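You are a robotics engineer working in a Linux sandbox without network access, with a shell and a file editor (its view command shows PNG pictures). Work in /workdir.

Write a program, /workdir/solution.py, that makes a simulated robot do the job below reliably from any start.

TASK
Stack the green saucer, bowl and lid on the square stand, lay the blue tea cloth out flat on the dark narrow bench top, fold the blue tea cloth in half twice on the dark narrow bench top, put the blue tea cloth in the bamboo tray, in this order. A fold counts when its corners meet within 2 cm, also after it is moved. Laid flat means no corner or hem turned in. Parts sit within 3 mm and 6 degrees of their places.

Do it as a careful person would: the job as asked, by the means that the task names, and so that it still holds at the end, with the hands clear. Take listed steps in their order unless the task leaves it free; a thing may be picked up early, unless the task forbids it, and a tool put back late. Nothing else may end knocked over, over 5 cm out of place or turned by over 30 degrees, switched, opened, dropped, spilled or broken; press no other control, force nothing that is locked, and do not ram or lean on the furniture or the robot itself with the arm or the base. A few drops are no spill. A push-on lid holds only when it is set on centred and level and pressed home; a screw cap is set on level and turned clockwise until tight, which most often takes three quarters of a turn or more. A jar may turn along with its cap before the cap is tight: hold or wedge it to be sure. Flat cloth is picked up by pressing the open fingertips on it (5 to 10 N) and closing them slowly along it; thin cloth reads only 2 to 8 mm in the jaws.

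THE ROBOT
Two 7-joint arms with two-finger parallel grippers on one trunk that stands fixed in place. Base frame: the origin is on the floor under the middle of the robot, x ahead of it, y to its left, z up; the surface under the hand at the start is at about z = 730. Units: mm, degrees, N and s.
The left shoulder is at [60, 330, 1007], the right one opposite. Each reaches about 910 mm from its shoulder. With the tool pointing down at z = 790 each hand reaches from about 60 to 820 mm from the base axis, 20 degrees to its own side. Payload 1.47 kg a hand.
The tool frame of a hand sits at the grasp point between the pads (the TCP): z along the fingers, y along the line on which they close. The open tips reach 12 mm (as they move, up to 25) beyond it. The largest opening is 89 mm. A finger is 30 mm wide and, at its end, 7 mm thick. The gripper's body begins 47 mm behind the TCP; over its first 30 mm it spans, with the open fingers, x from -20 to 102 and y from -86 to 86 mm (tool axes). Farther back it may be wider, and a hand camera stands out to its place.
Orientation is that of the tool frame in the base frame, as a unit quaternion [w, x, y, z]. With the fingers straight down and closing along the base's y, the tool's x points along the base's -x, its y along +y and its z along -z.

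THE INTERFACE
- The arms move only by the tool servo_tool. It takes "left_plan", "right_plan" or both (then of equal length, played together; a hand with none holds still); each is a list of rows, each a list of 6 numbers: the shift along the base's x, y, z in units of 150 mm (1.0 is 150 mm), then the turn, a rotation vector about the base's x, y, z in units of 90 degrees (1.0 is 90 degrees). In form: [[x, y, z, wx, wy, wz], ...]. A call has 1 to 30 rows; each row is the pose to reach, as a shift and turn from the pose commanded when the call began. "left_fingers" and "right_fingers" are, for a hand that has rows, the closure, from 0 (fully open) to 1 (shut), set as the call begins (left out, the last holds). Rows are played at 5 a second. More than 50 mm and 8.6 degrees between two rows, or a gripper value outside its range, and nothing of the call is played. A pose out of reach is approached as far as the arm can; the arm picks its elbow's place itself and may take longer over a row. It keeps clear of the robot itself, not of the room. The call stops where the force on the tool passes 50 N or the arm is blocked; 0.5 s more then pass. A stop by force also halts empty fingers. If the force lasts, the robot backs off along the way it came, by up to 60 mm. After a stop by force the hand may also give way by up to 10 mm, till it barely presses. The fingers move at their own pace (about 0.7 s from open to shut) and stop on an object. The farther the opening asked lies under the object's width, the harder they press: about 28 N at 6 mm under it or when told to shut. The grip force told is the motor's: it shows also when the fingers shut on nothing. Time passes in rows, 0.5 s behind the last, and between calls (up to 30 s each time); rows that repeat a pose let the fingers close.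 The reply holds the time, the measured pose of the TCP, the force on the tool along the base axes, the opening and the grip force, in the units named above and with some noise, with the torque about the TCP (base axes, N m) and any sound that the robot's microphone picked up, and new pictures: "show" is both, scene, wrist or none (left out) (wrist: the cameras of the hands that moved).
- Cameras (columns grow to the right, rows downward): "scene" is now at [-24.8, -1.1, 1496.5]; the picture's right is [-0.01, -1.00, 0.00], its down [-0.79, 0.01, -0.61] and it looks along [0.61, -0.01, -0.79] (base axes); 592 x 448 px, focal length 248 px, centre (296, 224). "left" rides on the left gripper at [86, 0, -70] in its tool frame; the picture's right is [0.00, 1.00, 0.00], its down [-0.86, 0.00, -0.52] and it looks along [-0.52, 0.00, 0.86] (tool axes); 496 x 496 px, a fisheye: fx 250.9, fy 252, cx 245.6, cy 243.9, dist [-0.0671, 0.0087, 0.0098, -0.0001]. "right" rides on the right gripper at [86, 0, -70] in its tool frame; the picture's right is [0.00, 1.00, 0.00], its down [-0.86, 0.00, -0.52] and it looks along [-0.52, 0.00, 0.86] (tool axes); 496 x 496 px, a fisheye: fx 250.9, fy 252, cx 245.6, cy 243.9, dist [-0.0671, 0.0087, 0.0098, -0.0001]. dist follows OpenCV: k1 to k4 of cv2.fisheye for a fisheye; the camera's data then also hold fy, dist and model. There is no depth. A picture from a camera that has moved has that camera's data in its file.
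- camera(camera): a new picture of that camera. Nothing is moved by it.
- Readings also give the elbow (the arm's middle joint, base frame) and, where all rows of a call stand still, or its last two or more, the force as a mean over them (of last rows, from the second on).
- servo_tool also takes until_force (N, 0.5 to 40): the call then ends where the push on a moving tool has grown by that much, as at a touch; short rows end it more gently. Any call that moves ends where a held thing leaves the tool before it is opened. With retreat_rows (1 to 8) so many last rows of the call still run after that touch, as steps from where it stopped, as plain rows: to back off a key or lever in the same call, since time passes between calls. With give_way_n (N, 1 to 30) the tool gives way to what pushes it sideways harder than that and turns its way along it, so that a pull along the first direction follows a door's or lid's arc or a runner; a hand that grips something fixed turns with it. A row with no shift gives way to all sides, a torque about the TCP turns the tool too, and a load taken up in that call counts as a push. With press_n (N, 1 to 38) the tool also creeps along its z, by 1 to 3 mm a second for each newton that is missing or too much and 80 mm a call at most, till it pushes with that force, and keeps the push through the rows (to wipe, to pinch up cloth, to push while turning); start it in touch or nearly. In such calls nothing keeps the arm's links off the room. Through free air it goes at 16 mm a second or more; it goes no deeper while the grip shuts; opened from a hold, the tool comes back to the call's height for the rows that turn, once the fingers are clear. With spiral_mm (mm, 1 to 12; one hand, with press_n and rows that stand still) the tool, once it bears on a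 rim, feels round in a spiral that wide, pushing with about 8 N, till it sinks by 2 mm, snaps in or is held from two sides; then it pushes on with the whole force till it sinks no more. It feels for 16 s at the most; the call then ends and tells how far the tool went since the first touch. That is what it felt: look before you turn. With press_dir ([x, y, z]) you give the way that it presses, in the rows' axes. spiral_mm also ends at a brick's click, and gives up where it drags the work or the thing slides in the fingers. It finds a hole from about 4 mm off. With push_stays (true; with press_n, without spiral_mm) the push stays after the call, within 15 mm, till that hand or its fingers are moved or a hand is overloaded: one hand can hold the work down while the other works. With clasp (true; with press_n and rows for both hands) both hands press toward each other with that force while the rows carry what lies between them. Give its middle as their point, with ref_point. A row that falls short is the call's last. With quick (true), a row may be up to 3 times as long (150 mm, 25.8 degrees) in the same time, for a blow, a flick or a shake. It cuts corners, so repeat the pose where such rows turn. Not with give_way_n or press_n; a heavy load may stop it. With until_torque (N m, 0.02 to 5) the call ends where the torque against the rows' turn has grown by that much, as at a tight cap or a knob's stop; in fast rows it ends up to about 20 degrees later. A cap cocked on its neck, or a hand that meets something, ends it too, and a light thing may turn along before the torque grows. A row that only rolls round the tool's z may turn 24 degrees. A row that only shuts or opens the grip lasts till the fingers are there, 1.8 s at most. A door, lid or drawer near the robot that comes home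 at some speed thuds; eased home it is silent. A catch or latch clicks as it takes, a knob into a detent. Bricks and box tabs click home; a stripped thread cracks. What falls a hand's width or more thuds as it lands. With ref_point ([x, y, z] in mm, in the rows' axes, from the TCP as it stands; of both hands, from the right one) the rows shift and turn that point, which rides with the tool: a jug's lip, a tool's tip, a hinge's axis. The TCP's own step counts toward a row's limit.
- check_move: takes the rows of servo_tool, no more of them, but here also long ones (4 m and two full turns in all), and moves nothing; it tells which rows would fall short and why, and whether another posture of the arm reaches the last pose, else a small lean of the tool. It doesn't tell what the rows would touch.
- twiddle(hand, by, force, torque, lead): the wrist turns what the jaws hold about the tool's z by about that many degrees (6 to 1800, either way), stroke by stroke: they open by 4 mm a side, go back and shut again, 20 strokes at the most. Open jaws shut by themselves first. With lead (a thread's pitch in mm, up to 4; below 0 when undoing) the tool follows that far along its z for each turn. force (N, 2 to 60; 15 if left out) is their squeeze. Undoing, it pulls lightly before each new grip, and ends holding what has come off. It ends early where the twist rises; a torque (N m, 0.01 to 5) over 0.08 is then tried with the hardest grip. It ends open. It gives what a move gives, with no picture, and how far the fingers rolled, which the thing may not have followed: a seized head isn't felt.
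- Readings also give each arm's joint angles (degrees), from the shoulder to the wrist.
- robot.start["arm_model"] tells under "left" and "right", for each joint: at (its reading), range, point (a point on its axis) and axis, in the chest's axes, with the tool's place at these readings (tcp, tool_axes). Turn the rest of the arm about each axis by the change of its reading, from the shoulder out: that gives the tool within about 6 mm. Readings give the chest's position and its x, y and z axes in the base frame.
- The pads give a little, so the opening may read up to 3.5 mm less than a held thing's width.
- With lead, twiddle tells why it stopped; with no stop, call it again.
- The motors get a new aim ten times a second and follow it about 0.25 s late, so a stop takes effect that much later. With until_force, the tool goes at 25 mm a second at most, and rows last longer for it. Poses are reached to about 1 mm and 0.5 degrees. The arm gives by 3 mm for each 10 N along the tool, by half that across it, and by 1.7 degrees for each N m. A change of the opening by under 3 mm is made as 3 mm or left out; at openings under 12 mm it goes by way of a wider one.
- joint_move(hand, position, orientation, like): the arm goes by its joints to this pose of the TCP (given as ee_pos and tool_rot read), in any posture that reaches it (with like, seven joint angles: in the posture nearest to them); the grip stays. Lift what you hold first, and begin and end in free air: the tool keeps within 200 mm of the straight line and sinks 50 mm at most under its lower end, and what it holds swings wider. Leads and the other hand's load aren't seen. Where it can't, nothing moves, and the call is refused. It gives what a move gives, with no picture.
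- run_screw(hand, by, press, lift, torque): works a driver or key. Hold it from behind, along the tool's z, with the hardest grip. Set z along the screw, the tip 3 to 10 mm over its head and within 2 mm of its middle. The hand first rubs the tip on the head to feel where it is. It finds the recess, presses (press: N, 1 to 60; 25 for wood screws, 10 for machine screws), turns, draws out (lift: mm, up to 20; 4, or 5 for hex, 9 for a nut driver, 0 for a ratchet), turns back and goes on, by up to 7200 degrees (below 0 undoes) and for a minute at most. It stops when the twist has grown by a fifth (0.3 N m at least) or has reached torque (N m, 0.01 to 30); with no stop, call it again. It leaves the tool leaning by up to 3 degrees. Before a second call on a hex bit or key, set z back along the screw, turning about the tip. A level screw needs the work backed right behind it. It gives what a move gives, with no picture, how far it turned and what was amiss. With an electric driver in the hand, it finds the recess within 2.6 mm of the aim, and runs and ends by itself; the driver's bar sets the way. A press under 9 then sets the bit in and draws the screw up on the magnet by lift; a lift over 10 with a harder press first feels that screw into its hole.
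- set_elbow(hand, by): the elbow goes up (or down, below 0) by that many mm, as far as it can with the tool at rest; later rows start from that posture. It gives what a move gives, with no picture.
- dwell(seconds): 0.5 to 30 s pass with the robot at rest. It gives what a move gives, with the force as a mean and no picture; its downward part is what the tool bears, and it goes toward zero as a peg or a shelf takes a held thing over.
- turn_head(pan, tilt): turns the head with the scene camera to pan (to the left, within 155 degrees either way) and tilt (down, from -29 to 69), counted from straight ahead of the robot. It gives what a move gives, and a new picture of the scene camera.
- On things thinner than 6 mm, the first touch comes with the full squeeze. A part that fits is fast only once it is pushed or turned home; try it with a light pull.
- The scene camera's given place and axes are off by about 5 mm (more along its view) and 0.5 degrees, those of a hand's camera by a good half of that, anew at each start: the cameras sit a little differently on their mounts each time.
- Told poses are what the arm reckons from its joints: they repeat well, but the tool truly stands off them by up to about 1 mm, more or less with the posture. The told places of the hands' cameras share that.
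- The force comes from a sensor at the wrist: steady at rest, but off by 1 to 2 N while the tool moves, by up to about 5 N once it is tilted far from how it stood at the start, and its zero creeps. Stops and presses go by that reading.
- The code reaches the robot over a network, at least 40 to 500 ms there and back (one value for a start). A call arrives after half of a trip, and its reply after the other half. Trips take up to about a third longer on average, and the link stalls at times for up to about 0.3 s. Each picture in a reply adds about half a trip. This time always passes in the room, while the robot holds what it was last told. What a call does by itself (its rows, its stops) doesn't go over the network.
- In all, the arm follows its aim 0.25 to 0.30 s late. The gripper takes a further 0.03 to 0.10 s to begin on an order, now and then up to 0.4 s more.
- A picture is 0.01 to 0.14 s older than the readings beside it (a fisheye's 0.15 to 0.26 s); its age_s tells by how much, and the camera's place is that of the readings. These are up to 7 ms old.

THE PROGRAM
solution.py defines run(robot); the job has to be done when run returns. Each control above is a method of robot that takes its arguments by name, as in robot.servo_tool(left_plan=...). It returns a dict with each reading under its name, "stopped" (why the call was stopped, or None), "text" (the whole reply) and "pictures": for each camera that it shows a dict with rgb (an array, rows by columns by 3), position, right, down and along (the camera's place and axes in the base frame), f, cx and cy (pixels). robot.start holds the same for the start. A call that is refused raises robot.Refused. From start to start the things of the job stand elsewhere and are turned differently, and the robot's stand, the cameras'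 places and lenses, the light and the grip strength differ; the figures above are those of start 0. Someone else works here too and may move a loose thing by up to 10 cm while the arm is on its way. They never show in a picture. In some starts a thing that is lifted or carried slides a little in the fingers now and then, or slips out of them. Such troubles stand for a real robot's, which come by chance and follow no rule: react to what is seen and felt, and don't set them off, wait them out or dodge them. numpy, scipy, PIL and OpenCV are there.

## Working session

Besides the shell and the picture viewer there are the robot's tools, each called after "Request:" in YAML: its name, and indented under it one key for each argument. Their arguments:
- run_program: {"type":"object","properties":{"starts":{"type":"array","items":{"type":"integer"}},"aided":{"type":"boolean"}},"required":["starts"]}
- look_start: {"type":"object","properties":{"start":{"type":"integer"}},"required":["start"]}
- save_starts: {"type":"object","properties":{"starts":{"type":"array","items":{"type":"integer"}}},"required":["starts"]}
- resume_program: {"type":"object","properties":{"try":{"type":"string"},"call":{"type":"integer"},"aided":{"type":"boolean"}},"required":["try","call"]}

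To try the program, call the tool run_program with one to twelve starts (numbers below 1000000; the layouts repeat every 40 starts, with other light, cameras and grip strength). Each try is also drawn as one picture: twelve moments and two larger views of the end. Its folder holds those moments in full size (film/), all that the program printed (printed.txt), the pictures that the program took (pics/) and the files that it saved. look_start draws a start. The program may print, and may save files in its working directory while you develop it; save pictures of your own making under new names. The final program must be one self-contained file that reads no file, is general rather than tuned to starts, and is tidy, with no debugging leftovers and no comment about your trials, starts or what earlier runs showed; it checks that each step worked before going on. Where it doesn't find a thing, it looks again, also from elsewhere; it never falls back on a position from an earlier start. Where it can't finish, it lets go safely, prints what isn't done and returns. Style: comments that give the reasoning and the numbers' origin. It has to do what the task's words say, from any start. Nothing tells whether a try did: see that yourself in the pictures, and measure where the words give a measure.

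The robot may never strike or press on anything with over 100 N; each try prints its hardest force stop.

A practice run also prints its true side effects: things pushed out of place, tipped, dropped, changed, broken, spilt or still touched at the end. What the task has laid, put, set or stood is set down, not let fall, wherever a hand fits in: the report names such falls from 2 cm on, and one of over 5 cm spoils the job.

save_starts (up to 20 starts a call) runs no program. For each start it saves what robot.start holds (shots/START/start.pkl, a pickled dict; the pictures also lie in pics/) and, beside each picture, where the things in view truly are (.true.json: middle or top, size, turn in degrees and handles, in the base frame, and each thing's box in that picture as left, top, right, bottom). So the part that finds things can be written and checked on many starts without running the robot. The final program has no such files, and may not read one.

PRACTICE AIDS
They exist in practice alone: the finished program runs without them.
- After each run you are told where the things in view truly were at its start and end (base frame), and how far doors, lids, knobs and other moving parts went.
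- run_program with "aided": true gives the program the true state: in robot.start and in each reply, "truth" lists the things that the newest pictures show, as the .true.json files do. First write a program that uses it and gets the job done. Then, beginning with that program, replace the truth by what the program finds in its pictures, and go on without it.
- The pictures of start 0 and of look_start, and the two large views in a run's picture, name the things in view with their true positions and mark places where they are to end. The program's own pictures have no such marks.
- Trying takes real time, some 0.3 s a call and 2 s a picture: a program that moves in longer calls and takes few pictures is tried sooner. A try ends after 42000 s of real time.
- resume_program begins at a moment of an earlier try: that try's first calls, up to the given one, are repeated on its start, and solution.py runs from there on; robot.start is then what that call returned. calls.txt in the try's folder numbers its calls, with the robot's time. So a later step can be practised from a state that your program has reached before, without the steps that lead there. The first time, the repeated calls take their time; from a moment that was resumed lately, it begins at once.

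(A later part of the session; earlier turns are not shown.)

```bash
cd /workdir && ls && cat mkfinal.sh && wc -l src/* && cat m94.py
```

```text
__pycache__
an.py
cand_087.py
cand_088.py
cand_089.py
cand_090_bad.py
cand_091.py
cand_092.py
cc.py
cv.py
dev
dl.sh
e92.py
e93.py
ed.py
f2.py
f3.py
fallback_083.py
fe.py
fe.txt
final_091.py
fl.py
fl2.py
fp.py
fp2.py
ft.py
hg.py
hv.py
kin.py
ks.txt
last.sh
lay.py
lg.py
ll.py
lp.py
ls1.py
lv.py
m91.py
m94.py
mk.sh
mkfinal.sh
mont.py
mv.py
mv2.py
ov.py
pa.py
pe.pkl
pe.py
pe2.py
pe3.py
pics
pr.sh
ps.py
ps2.py
ps3.py
ps4.py
pv.py
rc.py
runs
rv.py
sc.pkl
sc.py
seq.py
shots
show.py
sm.py
sm.sh
sm2.py
solution.py
src
src_old1
src_old10
src_old11
src_old12
src_old13
src_old14
src_old2
src_old3
src_old4
src_old5
src_old6
src_old7
src_old8
src_old9
start0
t10.py
t11.py
t12.py
t13.py
t14.py
t15.py
t16.py
t17.py
t18.py
t19.py
t2.py
t20.py
t21.py
t3.py
t4.py
t5.py
t6.py
t7.py
t8.py
t9.py
tab.py
tv.py
ur.py
uv.py
uw.py
v
#!/bin/bash
cat src/[a-y]_*.py | grep -v '# DEV$' > solution.py
python3 -m py_compile solution.py && ! grep -n 'dprint\|dev_\|DEV' solution.py; wc -l solution.py; awk 'length>125' solution.py | wc -l
   261 src/a_core.py
   122 src/b_view.py
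   153 src/c_find.py
   180 src/d_cloth.py
   154 src/e_bench.py
   287 src/f_stack.py
   177 src/g_hands.py
   351 src/h_spread.py
   250 src/i_fold.py
    70 src/j_job.py
   100 src/z_log.py
  2105 total
import numpy as np
from itertools import combinations
D={8001:([482,231],[[482,231],[482,231],[482,231]],[[470,-190,740],[465,-191,739],[461,-185,742],[464,-187,741]],[400,-255]),
8005:([564,241],[[565,241],[565,241],[565,240]],[[567,-193,736],[558,-191,758],[564,-191,750],[567,-195,743]],[500,-255]),
8011:([723,255],[[723,255],[722,255],[722,255]],[[673,-194,736],[663,-194,736],[666,-188,742],[670,-195,737]],[600,-255]),
8018:([717,273],[[717,273],[718,274],[717,274]],[[665,-136,738],[665,-142,737],[667,-142,736],[667,-140,736]],[600,-205]),
8020:([619,232],[[618,231],[618,231],[618,231]],[[608,-189,741],[609,-198,737],[616,-198,736],[611,-197,736]],[550,-255]),
8024:([552,317],[[552,317],[553,317],[552,318]],[[567,-91,737],[562,-86,739],[566,-91,740],[569,-92,737]],[500,-155]),
8027:([728,200],[[727,201],[727,200],[728,199]],[[761,-186,747],[767,-195,747],[767,-197,736],[759,-194,736]],[700,-255]),
8030:([675,307],[[675,307],[675,308],[676,308]],[[685,-154,736],[678,-153,736],[671,-147,739],[679,-152,739]],[600,-205]),
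8032:([549,199],[[549,198],[549,199],[549,198]],[[714,-91,737],[716,-97,737],[716,-96,736],[708,-87,738]],[650,-155]),
8035:([362,161],[[363,161],[363,161],[362,161]],[[517,-140,738],[517,-143,737],[518,-143,736],[512,-137,738]],[450,-205]),
8038:([726,221],[[727,221],[727,221],[727,221]],[[672,-195,737],[666,-195,736],[667,-191,738],[671,-193,738]],[600,-255]),
8039:([695,348],[[695,347],[696,348],[696,348]],[[662,-89,739],[663,-93,738],[670,-94,737],[665,-94,736]],[600,-155])}
for s,(st,ps,cs,tr) in D.items():
    cs=np.array(cs,float); sp=lambda c:max(np.linalg.norm(a-b) for a,b in combinations(c,2))
    print(s,'stack',np.round(np.linalg.norm(np.array(ps)-st,axis=1),1),'corners 3D %.1f plan %.1f'%(sp(cs),sp(cs[:,:2])),'in tray by %.0f'%(90-np.abs(cs[:,:2]-tr).max()))
```

```bash
cd /workdir && cat src/a_core.py src/b_view.py
```

```text
"""Stack a tea set, then spread, fold and put away a tea cloth.

Lengths are in mm, angles in degrees and forces in N, all in the base frame.
"""
from itertools import product
from typing import NamedTuple

import cv2
import numpy as np
from scipy import ndimage
from scipy.optimize import minimize
from scipy.spatial.transform import Rotation

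HANDS = ("left", "right")
OTHER = {"left": "right", "right": "left"}
SIDE = {"left": 1, "right": -1}
SHOULDER = {"left": np.array([60.0, 330.0]), "right": np.array([60.0, -330.0])}
BENCH_Z = 730.0
BENCH_DEPTH = 447.0         # from the front edge to the wall behind
MAX_GAP = 89.0
TIP = 25.0                  # nearly shut fingertips end this far beyond the TCP
CAMERA = (86.0, 0.0, -70.0)  # in the tool frame
UPRIGHT_REACH = 700.0       # from the shoulder with the tool upright: 649 of arm + 76 of wrist, less a reserve
WRIST_HEIGHT = 272.0        # from the fingertips back to the wrist's bend


class Failed(Exception):
    """A step could not be done; the message says which and why."""


def unit(angle):
    """Level unit vector at this bearing."""
    return np.array([np.cos(np.radians(angle)), np.sin(np.radians(angle))])


def bearing(vector):
    return float(np.degrees(np.arctan2(vector[1], vector[0])))


def wrap(angle, period=360.0):
    return (angle + period / 2) % period - period / 2


def norm(vector):
    return np.linalg.norm(vector, axis=-1)


# ---------------------------------------------------------------- moving the arms

def pose(xy, z, yaw, lean=(0.0, 0.0)):
    """A hand's pose: the point between the fingertips, the yaw and the lean.

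    At yaw 0 the jaws close along y and the camera is on the robot's side. Yaw
    is not wrapped, so a move turns the way that the last joint allows. Lean is
    a level vector: where the fingers point, and by how many degrees.
    """
    return np.array([xy[0], xy[1], z, yaw, lean[0], lean[1]], float)


def raised(p, by):
    return p + [0, 0, by, 0, 0, 0]


def axes_of(p):
    """The tool's axes, as columns, at this pose."""
    turn = Rotation.from_rotvec([p[5], -p[4], 0], degrees=True) * Rotation.from_euler("z", p[3], degrees=True)
    return turn.as_matrix() @ np.diag([-1.0, 1.0, -1.0])


def tcp_of(p):
    return p[:3] - TIP * axes_of(p)[:, 2]


def yaw_range(hand, xy):
    """Yaws that the last joint allows: all but those that point the camera at the shoulder."""
    out = bearing(np.asarray(xy) - SHOULDER[hand])
    return (out + 12, out + 348) if hand == "left" else (out - 348, out - 12)


def least_lean(hand, xy, z):
    """The way out from the shoulder, and the least lean that way (below 0: inward) at which a point is reached."""
    out = np.asarray(xy) - SHOULDER[hand]
    # A raised wrist leaves less of the arm's 649 mm for the level reach.
    lost = 649 - np.sqrt(max(649 ** 2 - (z + WRIST_HEIGHT - 1007) ** 2, 0))
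    missing = norm(out) + lost - UPRIGHT_REACH
    return out / norm(out), np.degrees(np.arcsin(np.clip(missing / (WRIST_HEIGHT - 25 * np.sign(missing)), -1, 0.6)))


def lean_to_reach(hand, xy, z=BENCH_Z):
    out, least = least_lean(hand, xy, z)
    return out * max(least, 0)


def within_reach(hand, p):
    """The pose, leaned outward as much more as it takes to reach it."""
    out, least = least_lean(hand, p[:2], p[2])
    return pose(p, p[2], p[3], p[4:] + out * max(least - p[4:] @ out, 0))


def short_by(gap):
    """How much less far than TIP the fingertips reach at an opening: they swing out on an arc."""
    return 13 * (gap / MAX_GAP) ** 3


def hull(p, gap):
    """The outermost points of a hand at this pose and opening."""
    finger = gap / 2
    own = np.array([(x, side * y, z) for side in (-1, 1) for x, y, z in (
        (-15, finger + 8, 20), (15, finger + 8, 20), (0, finger + 22, -20),             # fingers
        (-20, 86, -47), (-20, 0, -47), (40, 86, -47), (102, 86, -47), (102, 0, -47),    # body
        (115, 30, -90), (-50, 30, -130))])                                              # camera, wrist
    return tcp_of(p) + own @ axes_of(p).T


def balls(hand, p, gap):
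    """Middles and radii of balls that enclose a hand and its forearm. The elbow stays above the shoulder."""
    own = np.array([(0, -gap / 2, 5, 25), (0, gap / 2, 5, 25),                                # fingertips
                    (0, -20 - gap / 3, -45, 35), (0, 20 + gap / 3, -45, 35),                  # knuckles
                    (45, 0, -75, 40), (85, 0, -80, 38),                                       # camera
                    (0, 0, -100, 50), (0, 0, -150, 50), (0, 0, -200, 50), (0, 0, -247, 50)])  # wrist
    middles = tcp_of(p) + own[:, :3] @ axes_of(p).T
    forearm = np.linspace(middles[-1], (100, 270 * SIDE[hand], 1290), 8)[1:5]
    return np.vstack([middles, forearm]), np.append(own[:, 3], [60] * len(forearm))


def apart(poses, gaps):
    """The distance between the two arms at these poses and openings."""
    (left, left_radii), (right, right_radii) = (balls(hand, poses[hand], gaps[hand]) for hand in HANDS)
    return (norm(left[:, None] - right) - left_radii[:, None] - right_radii).min()


class Arms:
    """Moves the hands through lists of poses and keeps the newest readings."""

    def __init__(self, robot):
        self.robot = robot
        self.readings = dict(robot.start)
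        self.wall = np.inf      # the x that no hand may pass, once it is known
        self.at = {}
        for hand in HANDS:
            # The last joint's sign tells at which end of its range the hand starts.
            wound = self.readings[hand + "_joint angles"][6] > 0
            self.at[hand] = pose((0, 0), 0, 360.0 * SIDE[hand] * wound)
            self.sync(hand)

    def gap(self, hand):
        return self.readings[hand + "_finger_gap"]

    def push(self, hand):
        """Upward force on the tool."""
        return self.readings[hand + "_contact_force"][2]

    def axes(self, hand):
        w, x, y, z = self.readings[hand + "_tool_rot"]
        return Rotation.from_quat([x, y, z, w]).as_matrix()

    def measured(self, hand):
        axes = self.axes(hand)
        level = axes[:2, 2]
        lean = level / max(norm(level), 1e-9) * np.degrees(np.arccos(np.clip(-axes[2, 2], -1, 1)))
        upright = Rotation.from_rotvec([lean[1], -lean[0], 0], degrees=True).inv().as_matrix() @ axes
        yaw = self.at[hand][3] + wrap(bearing(-upright[:2, 0]) - self.at[hand][3])
        tip = np.array(self.readings[hand + "_ee_pos"]) + TIP * axes[:, 2]
        return pose(tip, tip[2], yaw, lean)

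    def sync(self, hand):
        self.at[hand] = self.measured(hand)

    def _rows(self, ways, step):
        """Cut the ways into rows within the limits of 50 mm and 8.6 degrees, the hands in step."""
        rows = {hand: [] for hand in ways}
        last = {hand: self.at[hand] for hand in ways}
        for targets in zip(*ways.values()):
            count = 1
            for hand, target in zip(ways, targets):
                change = target - last[hand]
                turn = abs(change[3]) + norm(change[4:])
                count = max(count, np.ceil(norm(change[:3]) / step), np.ceil(turn / 8.2))
            for hand, target in zip(ways, targets):
                rows[hand] += list(np.linspace(last[hand], target, int(count) + 1)[1:])
                last[hand] = target
        return rows

    def _plan(self, hand, rows):
        origin, axes = tcp_of(self.at[hand]), axes_of(self.at[hand])
        return [[*((tcp_of(p) - origin) / 150).tolist(),
                 *(Rotation.from_matrix(axes_of(p) @ axes.T).as_rotvec(degrees=True) / 90).tolist()] for p in rows]

    def _hindrance(self, rows):
        """What the rows would run into, or None. The robot's own check lets a hand hit the wall or the other arm.

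        A hand that is too near already may still move, as long as it gets no nearer."""
        gaps = {hand: self.gap(hand) for hand in HANDS}
        for hand in rows:
            now, *then = (hull(p, gaps[hand])[:, 0].max() for p in [self.at[hand], *rows[hand]])
            dev_wall(hand, self.wall - max(then), rows[hand][-1])  # DEV
            if max(then) > max(self.wall, now + 1):
                return "the wall is in the way"
        least = min(15, apart(self.at, gaps) - 3)
        if any(apart({**self.at, **dict(zip(rows, poses))}, gaps) < least for poses in zip(*rows.values())):
            return "the arms would meet"
        return None

    def reaches(self, ways, step=25):
        """Whether the robot finds these ways free of its own body, from the posture that the arms are in."""
        return all(self.robot.check_move(**{hand + "_plan": self._plan(hand, rows[:30])})["text"] == "every row is in reach"
                   for hand, rows in self._rows(ways, step).items())

    def move(self, ways, step=40.0, gap=None, hold=0, **options):
        """Play {hand: [poses]} at `step` mm a row. Returns why it ended early, or None."""
        rows = self._rows(ways, step)
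        trouble = self._hindrance(rows)
        if trouble:
            dprint('   HINDERED', trouble)  # DEV
            return trouble
        rows = {hand: r + r[-1:] * hold for hand, r in rows.items()}
        while any(rows.values()):
            # A rotation vector can't tell a turn of over half a circle, so long turns take more calls.
            count = min(sum(abs(p[3] - self.at[hand][3]) < 150 for p in r[:30]) for hand, r in rows.items())
            call = dict(options)
            for hand in rows:
                call[hand + "_plan"] = self._plan(hand, rows[hand][:count])
                if gap is not None:
                    call[hand + "_fingers"] = float(np.clip(1 - gap / MAX_GAP, 0, 1))
            reply = self.robot.servo_tool(**call)
            self.readings.update(reply)
            gap = None
            trouble = reply["stopped"] or ("out of reach" if "out of reach" in reply["text"] else None)
            for hand in rows:
                self.at[hand], rows[hand] = rows[hand][count - 1], rows[hand][count:]
                if trouble or "press_n" in options:
                    self.sync(hand)
            if trouble:
                return trouble
        return None

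    def go(self, hand, *poses, **options):
        return self.move({hand: list(poses)}, **options)

    def stay(self, hands, rows, **options):
        return self.move({hand: [self.at[hand]] for hand in hands}, hold=rows - 1, **options)

    def twisted(self, hand):
        """Whether the upper arm has rolled far: left to itself, the elbow wanders till a joint meets its end."""
        return abs(self.readings[hand + "_joint angles"][2]) > 70

    def settle_posture(self, hand, target):
        """Go to a pose by the joints, with the elbow up and the wrist unflipped: from there the whole bench is reached."""
        like = [20, -20, -20, 120, -10, 75, float(SIDE[hand] * target[3] - 180)]
        x, y, z, w = Rotation.from_matrix(axes_of(target)).as_quat()
        # The robot's search for a way may fail by chance. If it keeps failing, the arm works on as it is.
        for p in (raised(target, rise) for rise in (0, 2, 30, 60)):
            try:
                self.readings.update(self.robot.joint_move(
                    hand=hand, position=tcp_of(p).tolist(), orientation=[w, x, y, z], like=like))
            except self.robot.Refused:
                dprint('   refused')  # DEV
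                continue
            self.at[hand] = p
            self.sync(hand)
            return


# ---------------------------------------------------------------- pictures

def tints(rgb):
    """Brightness, ln(R/G) and ln(B/G). Shade and exposure hardly change the two ratios."""
    r, g, b = np.moveaxis(np.log(cv2.GaussianBlur(rgb, (0, 0), 1.0) + 4), -1, 0)
    return (r + g + b) / 3, r - g, b - g


def at_height(xy, z):
    xy = np.asarray(xy, float)
    return np.concatenate([xy, np.broadcast_to(np.asarray(z, float)[..., None], xy.shape[:-1] + (1,))], -1)


def grid(centre, half, step):
    """Points in rows along x and columns along y."""
    ticks = np.arange(-round(half / step), round(half / step) + 1) * step
    return np.stack(np.meshgrid(centre[0] + ticks, centre[1] + ticks, indexing="ij"), -1)


class View:
    """One picture of a hand's camera, with the place it was taken from.

    `offset` is how far the camera sits off its told place, along its own axes.
    """

    def __init__(self, picture, offset=(0.0, 0.0, 0.0)):
        self.picture = picture
        self.axes = np.array([picture["right"], picture["down"], picture["along"]], float)
        self.place = np.array(picture["position"], float) + np.asarray(offset) @ self.axes
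        # The gripper's white body fills the foot of the picture and shows the colour cast.
        rgb = np.asarray(picture["rgb"], np.float32)
        white = np.median(rgb[440:470, 200:300].reshape(-1, 3), axis=0)
        self.rgb = rgb * (white.mean() / white)
        self.light, self.red, self.blue = tints(self.rgb)
        self.warm, self.yellow = self.red - self.blue, self.light - 2 * self.blue   # high for all wood; for bamboo
        # Edges as complex numbers: twice the normal's direction, and a size that levels off toward 1.
        # Wood's grain is mostly in the brightness, so a change of hue counts for more.
        slopes = [np.dot([1j, 1], np.stack(np.gradient(c), 1)) for c in (self.light, 2.5 * self.red, 2.5 * self.blue)]
        size = np.sqrt(sum(np.abs(s) ** 2 for s in slopes)) + 1e-6
        self.edges = sum(s ** 2 for s in slopes) / (size * (size + 0.06))

    def project(self, points):
        """Pixels (column, row) of base-frame points, by OpenCV's fisheye model."""
        pic = self.picture
        ray = (np.asarray(points, float) - self.place) @ self.axes.T
        across = np.maximum(norm(ray[..., :2]), 1e-9)
        angle = np.arctan2(across, ray[..., 2])
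        bent = np.minimum(angle, 1.3)   # the polynomial means nothing outside the picture
        scale = angle * np.polyval([*pic["dist"][::-1], 1.0], bent ** 2) / across
        return np.stack([pic["cx"] + pic["f"] * ray[..., 0] * scale, pic["cy"] + pic["fy"] * ray[..., 1] * scale], -1)

    def sample(self, image, points):
        pixels = self.project(points)
        return ndimage.map_coordinates(image, [pixels[..., 1], pixels[..., 0]], order=1)

    def sees(self, points):
        """Whether points lie within the lens's circle and above row 280, where the fingers begin."""
        pixels = self.project(points)
        return (norm(pixels - 246) < 262) & (pixels.min(-1) > 1) & (pixels[..., 0] < 494) & (pixels[..., 1] < 280)

    def support(self, outline, places):
        """How well an outline runs along the picture's edges, from -1 to 1, at each of these places."""
        points, tangents = outline
        points = np.asarray(places, float)[..., None, :] + points
        pixels = self.project(points)
        along = (self.project(points + tangents) - pixels) @ [1, 1j]
        edges = ndimage.map_coordinates(self.edges, [pixels[..., 1], pixels[..., 0]], order=1)
        return -np.real(edges * np.conj(along / np.abs(along)) ** 2).mean(-1)

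    def fit(self, outline, near, within, depth=0.0):
        """The best place for an outline `within` so far of `near` (and `depth` in height), and its support."""
        step = max(norm(near - self.place) / 160, 1.1)    # a pixel and a half: finer than an edge is wide
        places = np.vstack([at_height(grid(near, within, step).reshape(-1, 2), near[2] + dz)
                            for dz in np.linspace(-depth, depth, 2 * int(depth / step) + 1)])
        best = places[np.argmax(self.support(outline, places))]
        free = np.eye(3)[:3 if depth else 2]
        shift, support = climb(lambda s: self.support(outline, best + s @ free), np.full(len(free), step))
        return best + shift @ free, support

    def fit_tilted(self, outline, near):
        """Like `fit`, for a thing that may be tilted about its outline's middle: place, degrees of tilt, support."""
        middle = outline[0].mean(axis=0)

        def turned(tilt):
            turn = Rotation.from_rotvec([*tilt, 0], degrees=True)
            return turn.apply(outline[0] - middle) + middle, turn.apply(outline[1])

        best = near, 0.0, -1.0
        for tilt in [np.zeros(2), *(10 * unit(np.arange(0, 360, 60)).T)]:
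            place = self.fit(turned(tilt), near, 10, depth=6)[0]
            change, support = climb(lambda c: self.support(turned(tilt + c[3:]), place + c[:3]), [1, 1, 1, 3, 3])
            if support > best[2] and abs(place[2] + change[2] - near[2]) < 12:
                best = place + change[:3], norm(tilt + change[3:]), support
            if support > 0.63:      # as good as a true fit gets
                break
        return best


def climb(score, steps):
    """The change of some parameters, from zero, that gives the nearest peak of a score; and that peak."""
    simplex = np.vstack([np.zeros(len(steps)), np.diag(steps)])
    found = minimize(lambda change: -score(change), simplex[0], method="Nelder-Mead",
                     options={"initial_simplex": simplex, "xatol": 0.03, "fatol": 1e-4})
    return found.x, -found.fun


def circle(radius, z):
    """An outline: its points and their tangents."""
    angles = np.arange(0, 360, 6)
    return at_height(radius * unit(angles).T, z), at_height(unit(angles + 90).T, 0)


def square(width, yaw, z):
    sides = np.repeat(yaw + np.arange(0, 360, 90), 30)
    along = np.tile(np.linspace(-0.42, 0.42, 30), 4)    # short of the corners, which may be rounded
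    return at_height(width * (unit(sides) / 2 + along * unit(sides + 90)).T, z), at_height(unit(sides + 90).T, 0)


def joined(*outlines):
    return tuple(np.concatenate(column) for column in zip(*outlines))
```

```bash
cd /workdir && cat src/c_find.py src/f_stack.py
```

```text
# ---------------------------------------------------------------- finding the rigid things

class Part(NamedTuple):
    """A round part. Heights count from its foot."""
    name: str
    rings: tuple        # (radius, height) of the circles that show from above, the widest first
    height: float
    red: tuple          # range of its glaze's ln(R/G); the bench has about +0.2
    grip_height: float  # of the TCP: the pads on the rim or the knob, the fingertips off the seat
    grip_width: float
    seat: float         # of its foot above the bench, once it is stacked
    lip: float          # seen aslant in the fingers, its thick lip makes it look this much too far away

    @property
    def radius(self):
        return self.rings[0][0]

    @property
    def outline(self):
        return joined(*(circle(*ring) for ring in self.rings))


PARTS = (Part("green saucer", ((40.2, 18.5), (34.3, 18.5), (18.2, 10)), 19, (-0.7, -0.33), 23.5, 80, 9, 0.9),
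         Part("bowl", ((36.2, 47), (27.3, 39.5)), 47, (-0.32, -0.08), 40, 72, 14, 1.8),
         Part("lid", ((30.2, 2), (9, 24.5)), 26, (-0.55, -0.2), 42, 18, 54, 0.4))
STAND_WIDTH, STAND_HEIGHT, RECESS_RADIUS = 120.0, 14.0, 24.0
TRAY_WIDTH, TRAY_INSIDE, TRAY_HEIGHT = 190.0, 180.0, 18.0


class Square(NamedTuple):
    """Where the stand or the tray is: the middle of its foot, and its yaw."""
    place: np.ndarray
    yaw: float


def stand_outline(yaw):
    return joined(square(STAND_WIDTH, yaw, STAND_HEIGHT), circle(RECESS_RADIUS, STAND_HEIGHT))


def tray_outline(yaw):
    """Both edges of the rim: either one alone would be mistaken for the other."""
    return joined(square(TRAY_WIDTH, yaw, TRAY_HEIGHT), square(TRAY_INSIDE, yaw, TRAY_HEIGHT))


def find_wall(view):
    """The x at which the bench's brown ends at the grey wall, or None."""
    xs = np.arange(50.0, 1200.0)
    points = np.stack(np.meshgrid(xs, view.place[1] + np.arange(-80, 81, 4), [BENCH_Z], indexing="ij"), -1)
    brown = np.cumsum((view.sample(view.warm, points) > 0.15).mean(axis=(1, 2)))
    ends = np.arange(int(BENCH_DEPTH), len(xs) - 30)
    before = (brown[ends] - brown[ends - int(BENCH_DEPTH)]) / BENCH_DEPTH
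    behind = (brown[ends + 30] - brown[ends]) / 30
    best = np.argmax(before - behind)
    return xs[ends[best]] if before[best] - behind[best] > 0.45 else None


def find_edge(view, near):
    """The x of the bench's front edge, seen from above the bench wherever nothing lies across it; else `near`."""
    xs = near + np.arange(-25, 25, 0.5)
    points = at_height(np.stack(np.meshgrid(xs, view.place[1] + np.arange(-150, 151, 3), indexing="ij"), -1), BENCH_Z)
    warm = view.sample(view.warm, points)
    bare = view.sees(points).all(0) & (warm[-16:].min(0) > 0.15) & (np.abs(warm[:16]).max(0) < 0.15)
    if bare.sum() < 10:
        return near
    profile = warm[:, bare].mean(1)
    return xs[np.argmax(profile > (profile[:16].mean() + profile[-16:].mean()) / 2)]


def bench_points(view, wall, z, step):
    """A grid at height z under the camera, and which of its points are over the bench and in view."""
    points = at_height(grid((wall - BENCH_DEPTH / 2, view.place[1]), 320, step), z)
    return points, view.sees(points) & (np.abs(points[..., 0] - wall + BENCH_DEPTH / 2) < BENCH_DEPTH / 2)


def blobs(mask, points, least, most):
    """The points of each patch whose area lies in this range."""
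    cell = (points[1, 0, 0] - points[0, 0, 0]) ** 2
    labels, count = ndimage.label(ndimage.binary_fill_holes(ndimage.binary_opening(mask)))
    areas = np.bincount(labels.ravel()) * cell
    return [points[labels == i] for i in range(1, count + 1) if least < areas[i] < most]


def peaks(view, outline, places, among):
    """The four places of a grid, `among` these, at which an outline has its highest peaks of support."""
    supports = np.zeros(among.shape)
    supports[among] = view.support(outline, places[among])
    highest = (supports == ndimage.maximum_filter(supports, 15)) & (supports > 0.12)
    return places[highest][np.argsort(-supports[highest])[:4]]


def fit_square(view, outline_at, near, yaws, within):
    """The best Square near a place, of these yaws and then refined, and its support."""
    places = at_height(grid(near, within, 1.5).reshape(-1, 2), BENCH_Z)
    supports = np.array([view.support(outline_at(yaw), places) for yaw in yaws])
    yaw, place = (values[i] for values, i in zip((yaws, places), np.unravel_index(supports.argmax(), supports.shape)))
    change, support = climb(lambda c: view.support(outline_at(yaw + c[2]), place + [c[0], c[1], 0]), [1.0, 1.0, 1.0])
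    return Square(place + [change[0], change[1], 0], yaw + change[2]), support


def find_stand(view, wall):
    """The stand's wood is much like the bench's, so it is found by its recess and then by its sides."""
    points, free = bench_points(view, wall, BENCH_Z, 2.0)
    free &= view.sample(view.warm, points + [0, 0, STAND_HEIGHT]) > 0.3
    rings = peaks(view, tuple(part[::2] for part in circle(RECESS_RADIUS, STAND_HEIGHT)), points, free)
    return best_of([fit_square(view, stand_outline, ring, np.arange(0, 90, 2.0), 1.5) for ring in rings], 0.3)


def find_tray(view, wall):
    """The tray is a square patch of wood that is much brighter and yellower than the bench."""
    points, free = bench_points(view, wall, BENCH_Z + TRAY_HEIGHT, 2.0)
    yellow = view.sample(view.yellow, points)
    fits = []
    for patch in blobs(free & (yellow > np.percentile(yellow[free], 30) + 0.4), points, 12000, 45000):
        centre, _, yaw = cv2.minAreaRect(patch[:, :2].astype(np.float32))
        fits.append(fit_square(view, tray_outline, centre, yaw + np.arange(-2, 2.1), 6))
    return best_of(fits, 0.45)


def shows_tray(view, tray):
    """Whether a picture from within the tray has its far and left rims to within 10 mm of their places."""
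    inner, outer = (square(TRAY_WIDTH + margin, tray.yaw, TRAY_HEIGHT)[0] for margin in (-20, 20))
    contrast = np.subtract(*(view.sample(view.yellow, points + tray.place) for points in (inner, outer)))
    return all(np.percentile(contrast[side], 25) > 0.2 for side in (outer[:, :2] > TRAY_WIDTH / 2).T)


def glazed(view, part, place):
    """Whether the part's green is seen at this place."""
    inside = place + np.vstack([circle(share * part.radius, part.rings[0][1])[0] for share in (0.5, 0.7)])
    return view.sees(inside).all() and part.red[0] < np.median(view.sample(view.red, inside)) < part.red[1]


def find_part(view, wall, part, stand):
    """Where a part's foot is, or None: level on the bench, or else askew on the stand or leaning on something."""
    points, free = bench_points(view, wall, BENCH_Z + part.rings[0][1], 2.0)
    green = free & (view.sample(view.red, points) < -0.02) & (view.sample(view.blue, points) < 0.02)
    area = np.pi * part.radius ** 2
    fits = [view.fit(part.outline, np.append(patch.mean(0)[:2], BENCH_Z), 16)
            for patch in blobs(green, points, 0.35 * area, 1.7 * area)]
    # A part's own outline has a support of 0.63 or more, and that of another part seldom over 0.55.
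    found = best_of([fit for fit in fits if glazed(view, part, fit[0]) and norm(fit[0] - stand) > 70], 0.55)
    if found is None:
        starts = [*(view.fit(part.outline, stand + [0, 0, z], 60)[0] for z in (part.seat, STAND_HEIGHT)),
                  *peaks(view, part.outline, at_height(points[..., :2], BENCH_Z + 7), ndimage.binary_fill_holes(green))]
        fits = [view.fit_tilted(part.outline, start)[::2] for start in starts]
        found = best_of([fit for fit in fits if glazed(view, part, fit[0]) and fit[0][2] > BENCH_Z + 3], 0.55)
    return found


def best_of(fits, least):
    found, support = max(fits, key=lambda fit: fit[1], default=(None, 0))
    return found if support > least else None


# ---------------------------------------------------------------- stacking

class Stacker:
    """Stacks the parts with the left hand, on whose side they stand."""

    HAND = "left"
    CENTRED = 2.4       # of the 3 mm allowed; the rest is left for the measurement's error
    LEVEL = 4.0         # of the 6 degrees allowed
    PAST = 68.0         # with the TCP so far past the stand's middle, the camera sees it beside the held part

    def __init__(self, bench):
        self.bench = bench
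        self.arms = bench.arms
        self.stacked = []
        self.in_hand = None     # the held part's foot in the tool frame
        self.grip = None        # the pose at which it was gripped

    def holds(self, part):
        return abs(self.arms.gap(self.HAND) - part.grip_width) < 4.5

    @staticmethod
    def gripping(part, place, yaw, lean):
        """The pose at which the hand holds a part whose foot is at `place`."""
        p = pose(place, place[2] + part.grip_height, yaw, lean)
        p[:3] += TIP * axes_of(p)[:, 2]
        return p

    def carrying(self, foot, yaw):
        """The pose that brings the held part's foot to this place. Only want of reach tilts it."""
        turn = yaw - self.grip[3]
        lean = self.grip[4:] @ [unit(turn), unit(turn + 90)]
        p = within_reach(self.HAND, pose(foot, foot[2], yaw, lean))
        p[:3] += foot - (tcp_of(p) + axes_of(p) @ self.in_hand)
        return p

    def hidden(self, part, yaw):
        """Whether a taller part would stand between this one and the camera of a hand that grips it at this yaw."""
        place = self.bench.parts[part]
        before = place[:2] - (part.radius + 12) * unit(yaw)
        return any(norm(at[:2] - before) < other.radius + 15 and at[2] + other.height > place[2] + part.rings[0][1] + 20
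                   for other, at in self.bench.parts.items() if other is not part)

    def pick_up(self, part):
        """Grip the part where it is seen from just above. Returns whether it is held."""
        bench, arms, hand = self.bench, self.arms, self.HAND
        place, opening = bench.parts[part], min(part.grip_width + 22, MAX_GAP)
        # The part stays level only if the hand keeps its lean, so lean enough for both ends of the way.
        lean = max((lean_to_reach(hand, p[:2], 790) for p in (place, bench.stand.place)), key=norm)
        # A lean about the line of the jaws keeps them at one height.
        liked = bearing(lean) + 15 if norm(lean) > 2 else 90
        if self.hidden(part, liked):
            liked += 180
        yaw = bench.best_yaw(hand, lambda yaw: [self.gripping(part, place, yaw, lean)], liked, gap=opening, ignore=part)
        bench.travel(hand, raised(self.gripping(part, place, yaw, lean), 75), gap=opening)
        view = bench.picture(hand)
        seen, support = view.fit(part.outline, place, 12)
        if support < 0.6:
            seen, _, support = view.fit_tilted(part.outline, place)
        dev_pick(part, seen, support)  # DEV
        if support < 0.5:
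            return False
        bench.parts[part] = seen
        self.grip = self.gripping(part, seen, yaw, lean)
        self.in_hand = (seen - tcp_of(self.grip)) @ axes_of(self.grip)
        # It may be moved while the hand comes down, and a finger on its rim would tip it unfelt. So look again
        # with the fingertips 7 mm over it, and once more before the jaws shut.
        for rise in (part.height + 7 + TIP - short_by(opening) - part.grip_height, 0):
            if arms.go(hand, raised(self.grip, rise), step=10, hold=1, until_force=8):
                break
            now, _, support = bench.picture(hand).fit_tilted(part.outline, seen)
            dev_last(part, rise, now - seen, support)  # DEV
            if support < 0.4 or norm((now - seen)[:2]) > 8:
                break
        else:
            # 6 mm under its width is the full grip; shut further, empty fingers would grow down into the bench.
            arms.stay([hand], 4, gap=max(part.grip_width - 9, 12))
            if self.holds(part):
                return True
        self.let_go(part)
        return False

    def open(self, part):
        self.arms.stay([self.HAND], 4, gap=min(part.grip_width + 22, MAX_GAP))

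    def let_go(self, part):
        self.open(part)
        self.arms.go(self.HAND, within_reach(self.HAND, raised(self.arms.at[self.HAND], 60)))

    def clearance(self, part, start, end):
        """The lowest height of the held part's foot that clears all that stands along a way."""
        way = np.linspace(start[:2], end[:2], 30)
        things = [(self.bench.stand.place, STAND_WIDTH / np.sqrt(2), STAND_HEIGHT)] + [
            (place, other.radius, other.height) for other, place in self.bench.parts.items() if other is not part]
        return 12 + max([BENCH_Z] + [place[2] + height for place, radius, height in things
                                     if norm(way - place[:2]).min() < radius + part.radius + 30])

    def carry(self, part, xy, liked):
        """Bring the held part over a place, as low as each leg of the way allows: if it slips, it falls little."""
        bench, hand = self.bench, self.HAND
        start = self.arms.at[hand][:2]
        z = self.clearance(part, xy, xy)
        yaw = bench.best_yaw(hand, lambda yaw: [self.carrying(np.append(xy, z), yaw)], liked,
                             gap=part.grip_width, ignore=part)
        way = np.linspace(start, xy, 20)
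        last_low = [p for p in way[1:] if self.clearance(part, start, p) < z - 20][-1:]
        for p in last_low:
            target = self.carrying(np.append(p, self.clearance(part, start, p)), self.arms.at[hand][3])
            if bench.room(hand, target, part.grip_width, part) > 10:
                bench.travel(hand, target, z=target[2], step=25)
        if self.holds(part):
            z = self.clearance(part, self.arms.at[hand], xy)
            target = self.carrying(np.append(xy, z), yaw)
            bench.travel(hand, target, z=target[2], step=25)
        return z, yaw

    def lower(self, part, foot, yaw, doubt=0):
        """Lower the held part until it touches. Returns how far above `foot` that was.

        `doubt` is how much higher or lower than thought it may hang in the fingers."""
        self.arms.go(self.HAND, self.carrying(foot + [0, 0, 11 + doubt], yaw), step=20, hold=1)
        self.arms.go(self.HAND, self.carrying(foot - [0, 0, 8 + doubt], yaw), step=1.2, until_force=3)
        self.bench.parts[part] = foot
        return self.arms.at[self.HAND][2] - self.carrying(foot, yaw)[2]

    def put_aside(self, part, place):
        if self.holds(part):
            self.lower(part, place, self.carry(part, place[:2], self.arms.at[self.HAND][3])[1], doubt=10)

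    def sees_stand(self, view):
        """Whether the stand is about where it was; notes its exact place."""
        stand = self.bench.stand
        place, support = view.fit(square(STAND_WIDTH, stand.yaw, STAND_HEIGHT), stand.place, 9)
        if support > 0.25 and not self.stacked:
            # The bare recess is a sharper mark than the sides.
            place = max((place, support), view.fit(stand_outline(stand.yaw), place, 2), key=lambda fit: fit[1])[0]
        dev_stand(place, support)  # DEV
        if support > 0.25:
            self.follow_stand(Square(place, stand.yaw))
        return support > 0.25

    def follow_stand(self, stand):
        for part in self.stacked:
            self.bench.parts[part] = self.bench.parts[part] + stand.place - self.bench.stand.place
        self.bench.stand = stand

    def locate_stand(self):
        """Find the stand anew. Once its recess is covered, the topmost part leads to it."""
        bench = self.bench

        def find(view):
            if not self.stacked:
                return find_stand(view, bench.wall)
            top = self.stacked[-1]
            place, support = view.fit(top.outline, bench.stand.place + [0, 0, top.seat], 115)
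            sides = fit_square(view, lambda yaw: square(STAND_WIDTH, yaw, STAND_HEIGHT), place, np.arange(0, 90, 2.0), 3)
            return best_of([sides], 0.25) if support > 0.5 else None

        self.follow_stand(bench.search(self.HAND, "stand", find, bench.stand.place))

    def under(self):
        """The places on which the next part has to be centred: the stand and the part below."""
        return [self.bench.stand.place] + [self.bench.parts[part] for part in self.stacked[-1:]]

    @staticmethod
    def find_held(part, view, gripped):
        """The held part's foot, its tilt and the fit's support. It may have slid down the pads by up to 25 mm."""
        fits = []
        for slid in (0, 10, 20):
            fits.append(view.fit_tilted(part.outline, gripped - [0, 0, slid]))
            if fits[-1][2] > 0.53:      # a true fit has 0.55 or more
                break
        return max(fits, key=lambda fit: fit[2])

    def set_down(self, part, spare_place):
        """Put the held part on its seat. Returns whether it sank into it."""
        bench, arms, hand = self.bench, self.arms, self.HAND
        for _ in range(3):
            z, yaw = self.carry(part, bench.stand.place[:2] + self.PAST * unit(90), 90)
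            if not self.holds(part):
                return False
            view = bench.picture(hand)
            if self.sees_stand(view):
                break
            self.locate_stand()
        else:
            raise Failed("the stand could not be made out from close by")

        # The part may have slid in the fingers. Measured in one picture with its seat, the camera's errors cancel.
        now = arms.measured(hand)
        foot, tilt, support = self.find_held(part, view, tcp_of(now) + axes_of(now) @ self.in_hand)
        dev_hand(part, foot, tilt, support, yaw, (foot - tcp_of(now)) @ axes_of(now) - self.in_hand)  # DEV
        self.in_hand = (foot - tcp_of(now)) @ axes_of(now) + [part.lip, 0, 0]
        if support < 0.45 or tilt > self.LEVEL + 1:
            # The grip keeps a tilt; on the bare bench the part rights itself.
            print(f"The {part.name} has slid in the fingers; setting it down to take it anew.")
            self.put_aside(part, spare_place)
            return False

        # First up by as much as it has slid down, and only then over the stack.
        seat = np.append(np.mean(self.under(), axis=0)[:2], BENCH_Z + part.seat)
        arms.go(hand, *(self.carrying(np.append(place[:2], z), yaw) for place in (foot, seat)), step=20)
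        if not self.holds(part):
            return False
        high = self.lower(part, seat, yaw)
        dprint('   down %.1f' % high)  # DEV
        if high < 3:
            return True
        # It bears on the rim of its 5 mm deep recess, which has 1.5 mm of play: circle lightly till it drops in.
        radii = np.concatenate([np.linspace(1, 3, 12), np.linspace(3, 0, 6)])
        arms.go(hand, *[arms.at[hand] + [*(r * unit(60 * i)), 0, 0, 0, 0] for i, r in enumerate(radii)], press_n=2.5)
        self.open(part)
        bench.parts[part], tilt, support = bench.picture(hand).fit_tilted(part.outline, seat)
        dprint('   tilt %.1f %.2f' % (tilt, support))  # DEV
        return support > 0.4 and tilt < self.LEVEL

    def centred(self, part, within=CENTRED):
        """Whether the part sits in the middle, seen from straight above where heights don't distort."""
        bench = self.bench
        view = bench.look(self.HAND, bench.stand.place, 850, 90, ahead=0)
        if not self.sees_stand(view):
            return False
        place, support = view.fit(part.outline, bench.stand.place + [0, 0, part.seat], 8)
        dprint('   check', np.round(place - bench.stand.place, 1), round(support, 2))  # DEV
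        bench.parts[part] = place
        return support > 0.5 and all(norm((place - other)[:2]) < within for other in self.under())

    def stack(self, part):
        bench, spare_place = self.bench, None
        for _ in range(8):
            if self.pick_up(part):
                if spare_place is None:
                    spare_place = np.append(bench.parts[part][:2], BENCH_Z)
                try:
                    seated = self.set_down(part, spare_place)
                except Failed:
                    self.put_aside(part, spare_place)
                    raise
                finally:
                    self.let_go(part)
                if seated and self.centred(part):
                    self.stacked.append(part)
                    return
            bench.parts[part] = bench.search_part(part)
        raise Failed(f"the {part.name} could not be centred on the stand")

    def push_heading(self, wanted):
        """The way square to the stand's side that is best to push on, and the nearest way to `wanted` that it can go.

        It doesn't turn as long as the push through its middle passes between the two fingertips.
        """
        square_on = wanted + wrap(self.bench.stand.yaw - wanted, 90)
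        return square_on, square_on + np.clip(wanted - square_on, -25, 25)

    def push_stand(self, goal):
        """Slide the stand with its stack to a place. Returns whether it got there."""
        bench, arms, hand, gap = self.bench, self.arms, self.HAND, 85
        for _ in range(3):
            way = goal - bench.stand.place[:2]
            if norm(way) < 15:
                break
            yaw, heading = self.push_heading(bearing(way) % 360)
            # Half a finger's width off the side. Near the wall, as far along it as still has both fingers on it.
            middle = bench.stand.place[:2] - (STAND_WIDTH / 2 + 15) * unit(yaw)
            touching = max((middle + along * unit(yaw + 90) for along in (0, 12, -12)),
                           key=lambda xy: min(bench.room(hand, pose(xy, BENCH_Z, yaw), gap), 12))
            ends = touching - 8 * unit(yaw), touching, touching + (way @ unit(heading)) * unit(heading)
            lean = max((lean_to_reach(hand, xy) for xy in ends), key=norm)
            start, *stops = (pose(xy, BENCH_Z + 5 - short_by(gap), yaw, lean) for xy in ends)
            dprint('   push room %.0f yaw %.0f' % (bench.room(hand, start, gap), yaw))  # DEV
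            if bench.room(hand, start, gap) < 5:    # the hand seldom fits between the stand and the wall
                break
            if not (bench.travel(hand, raised(start, 30), gap=gap) or arms.go(hand, start, step=5, until_force=5)):
                arms.go(hand, *stops, step=5, until_force=15)
                self.follow_stand(Square(bench.stand.place + [*(arms.at[hand][:2] - touching), 0], yaw))
            back = arms.at[hand] - [*(10 * unit(yaw)), 0, 0, 0, 0]
            arms.go(hand, back, within_reach(hand, raised(back, 130)), step=20)
            self.locate_stand()
            dprint('   pushed', (bench.stand.place[:2] - goal).round(), round(bench.stand.yaw % 90))  # DEV
        return norm(goal - bench.stand.place[:2]) < 25

    def make_room(self, by):
        """Move the stand away from the tray; if it can't go straight, rather toward the bench's middle."""
        place = self.bench.stand.place[:2]
        heading = self.push_heading(90 + 10 * np.sign(place[0] - self.bench.edge - BENCH_DEPTH / 2))[1]
        self.push_stand(place + by * unit(heading) / unit(heading)[1])
```

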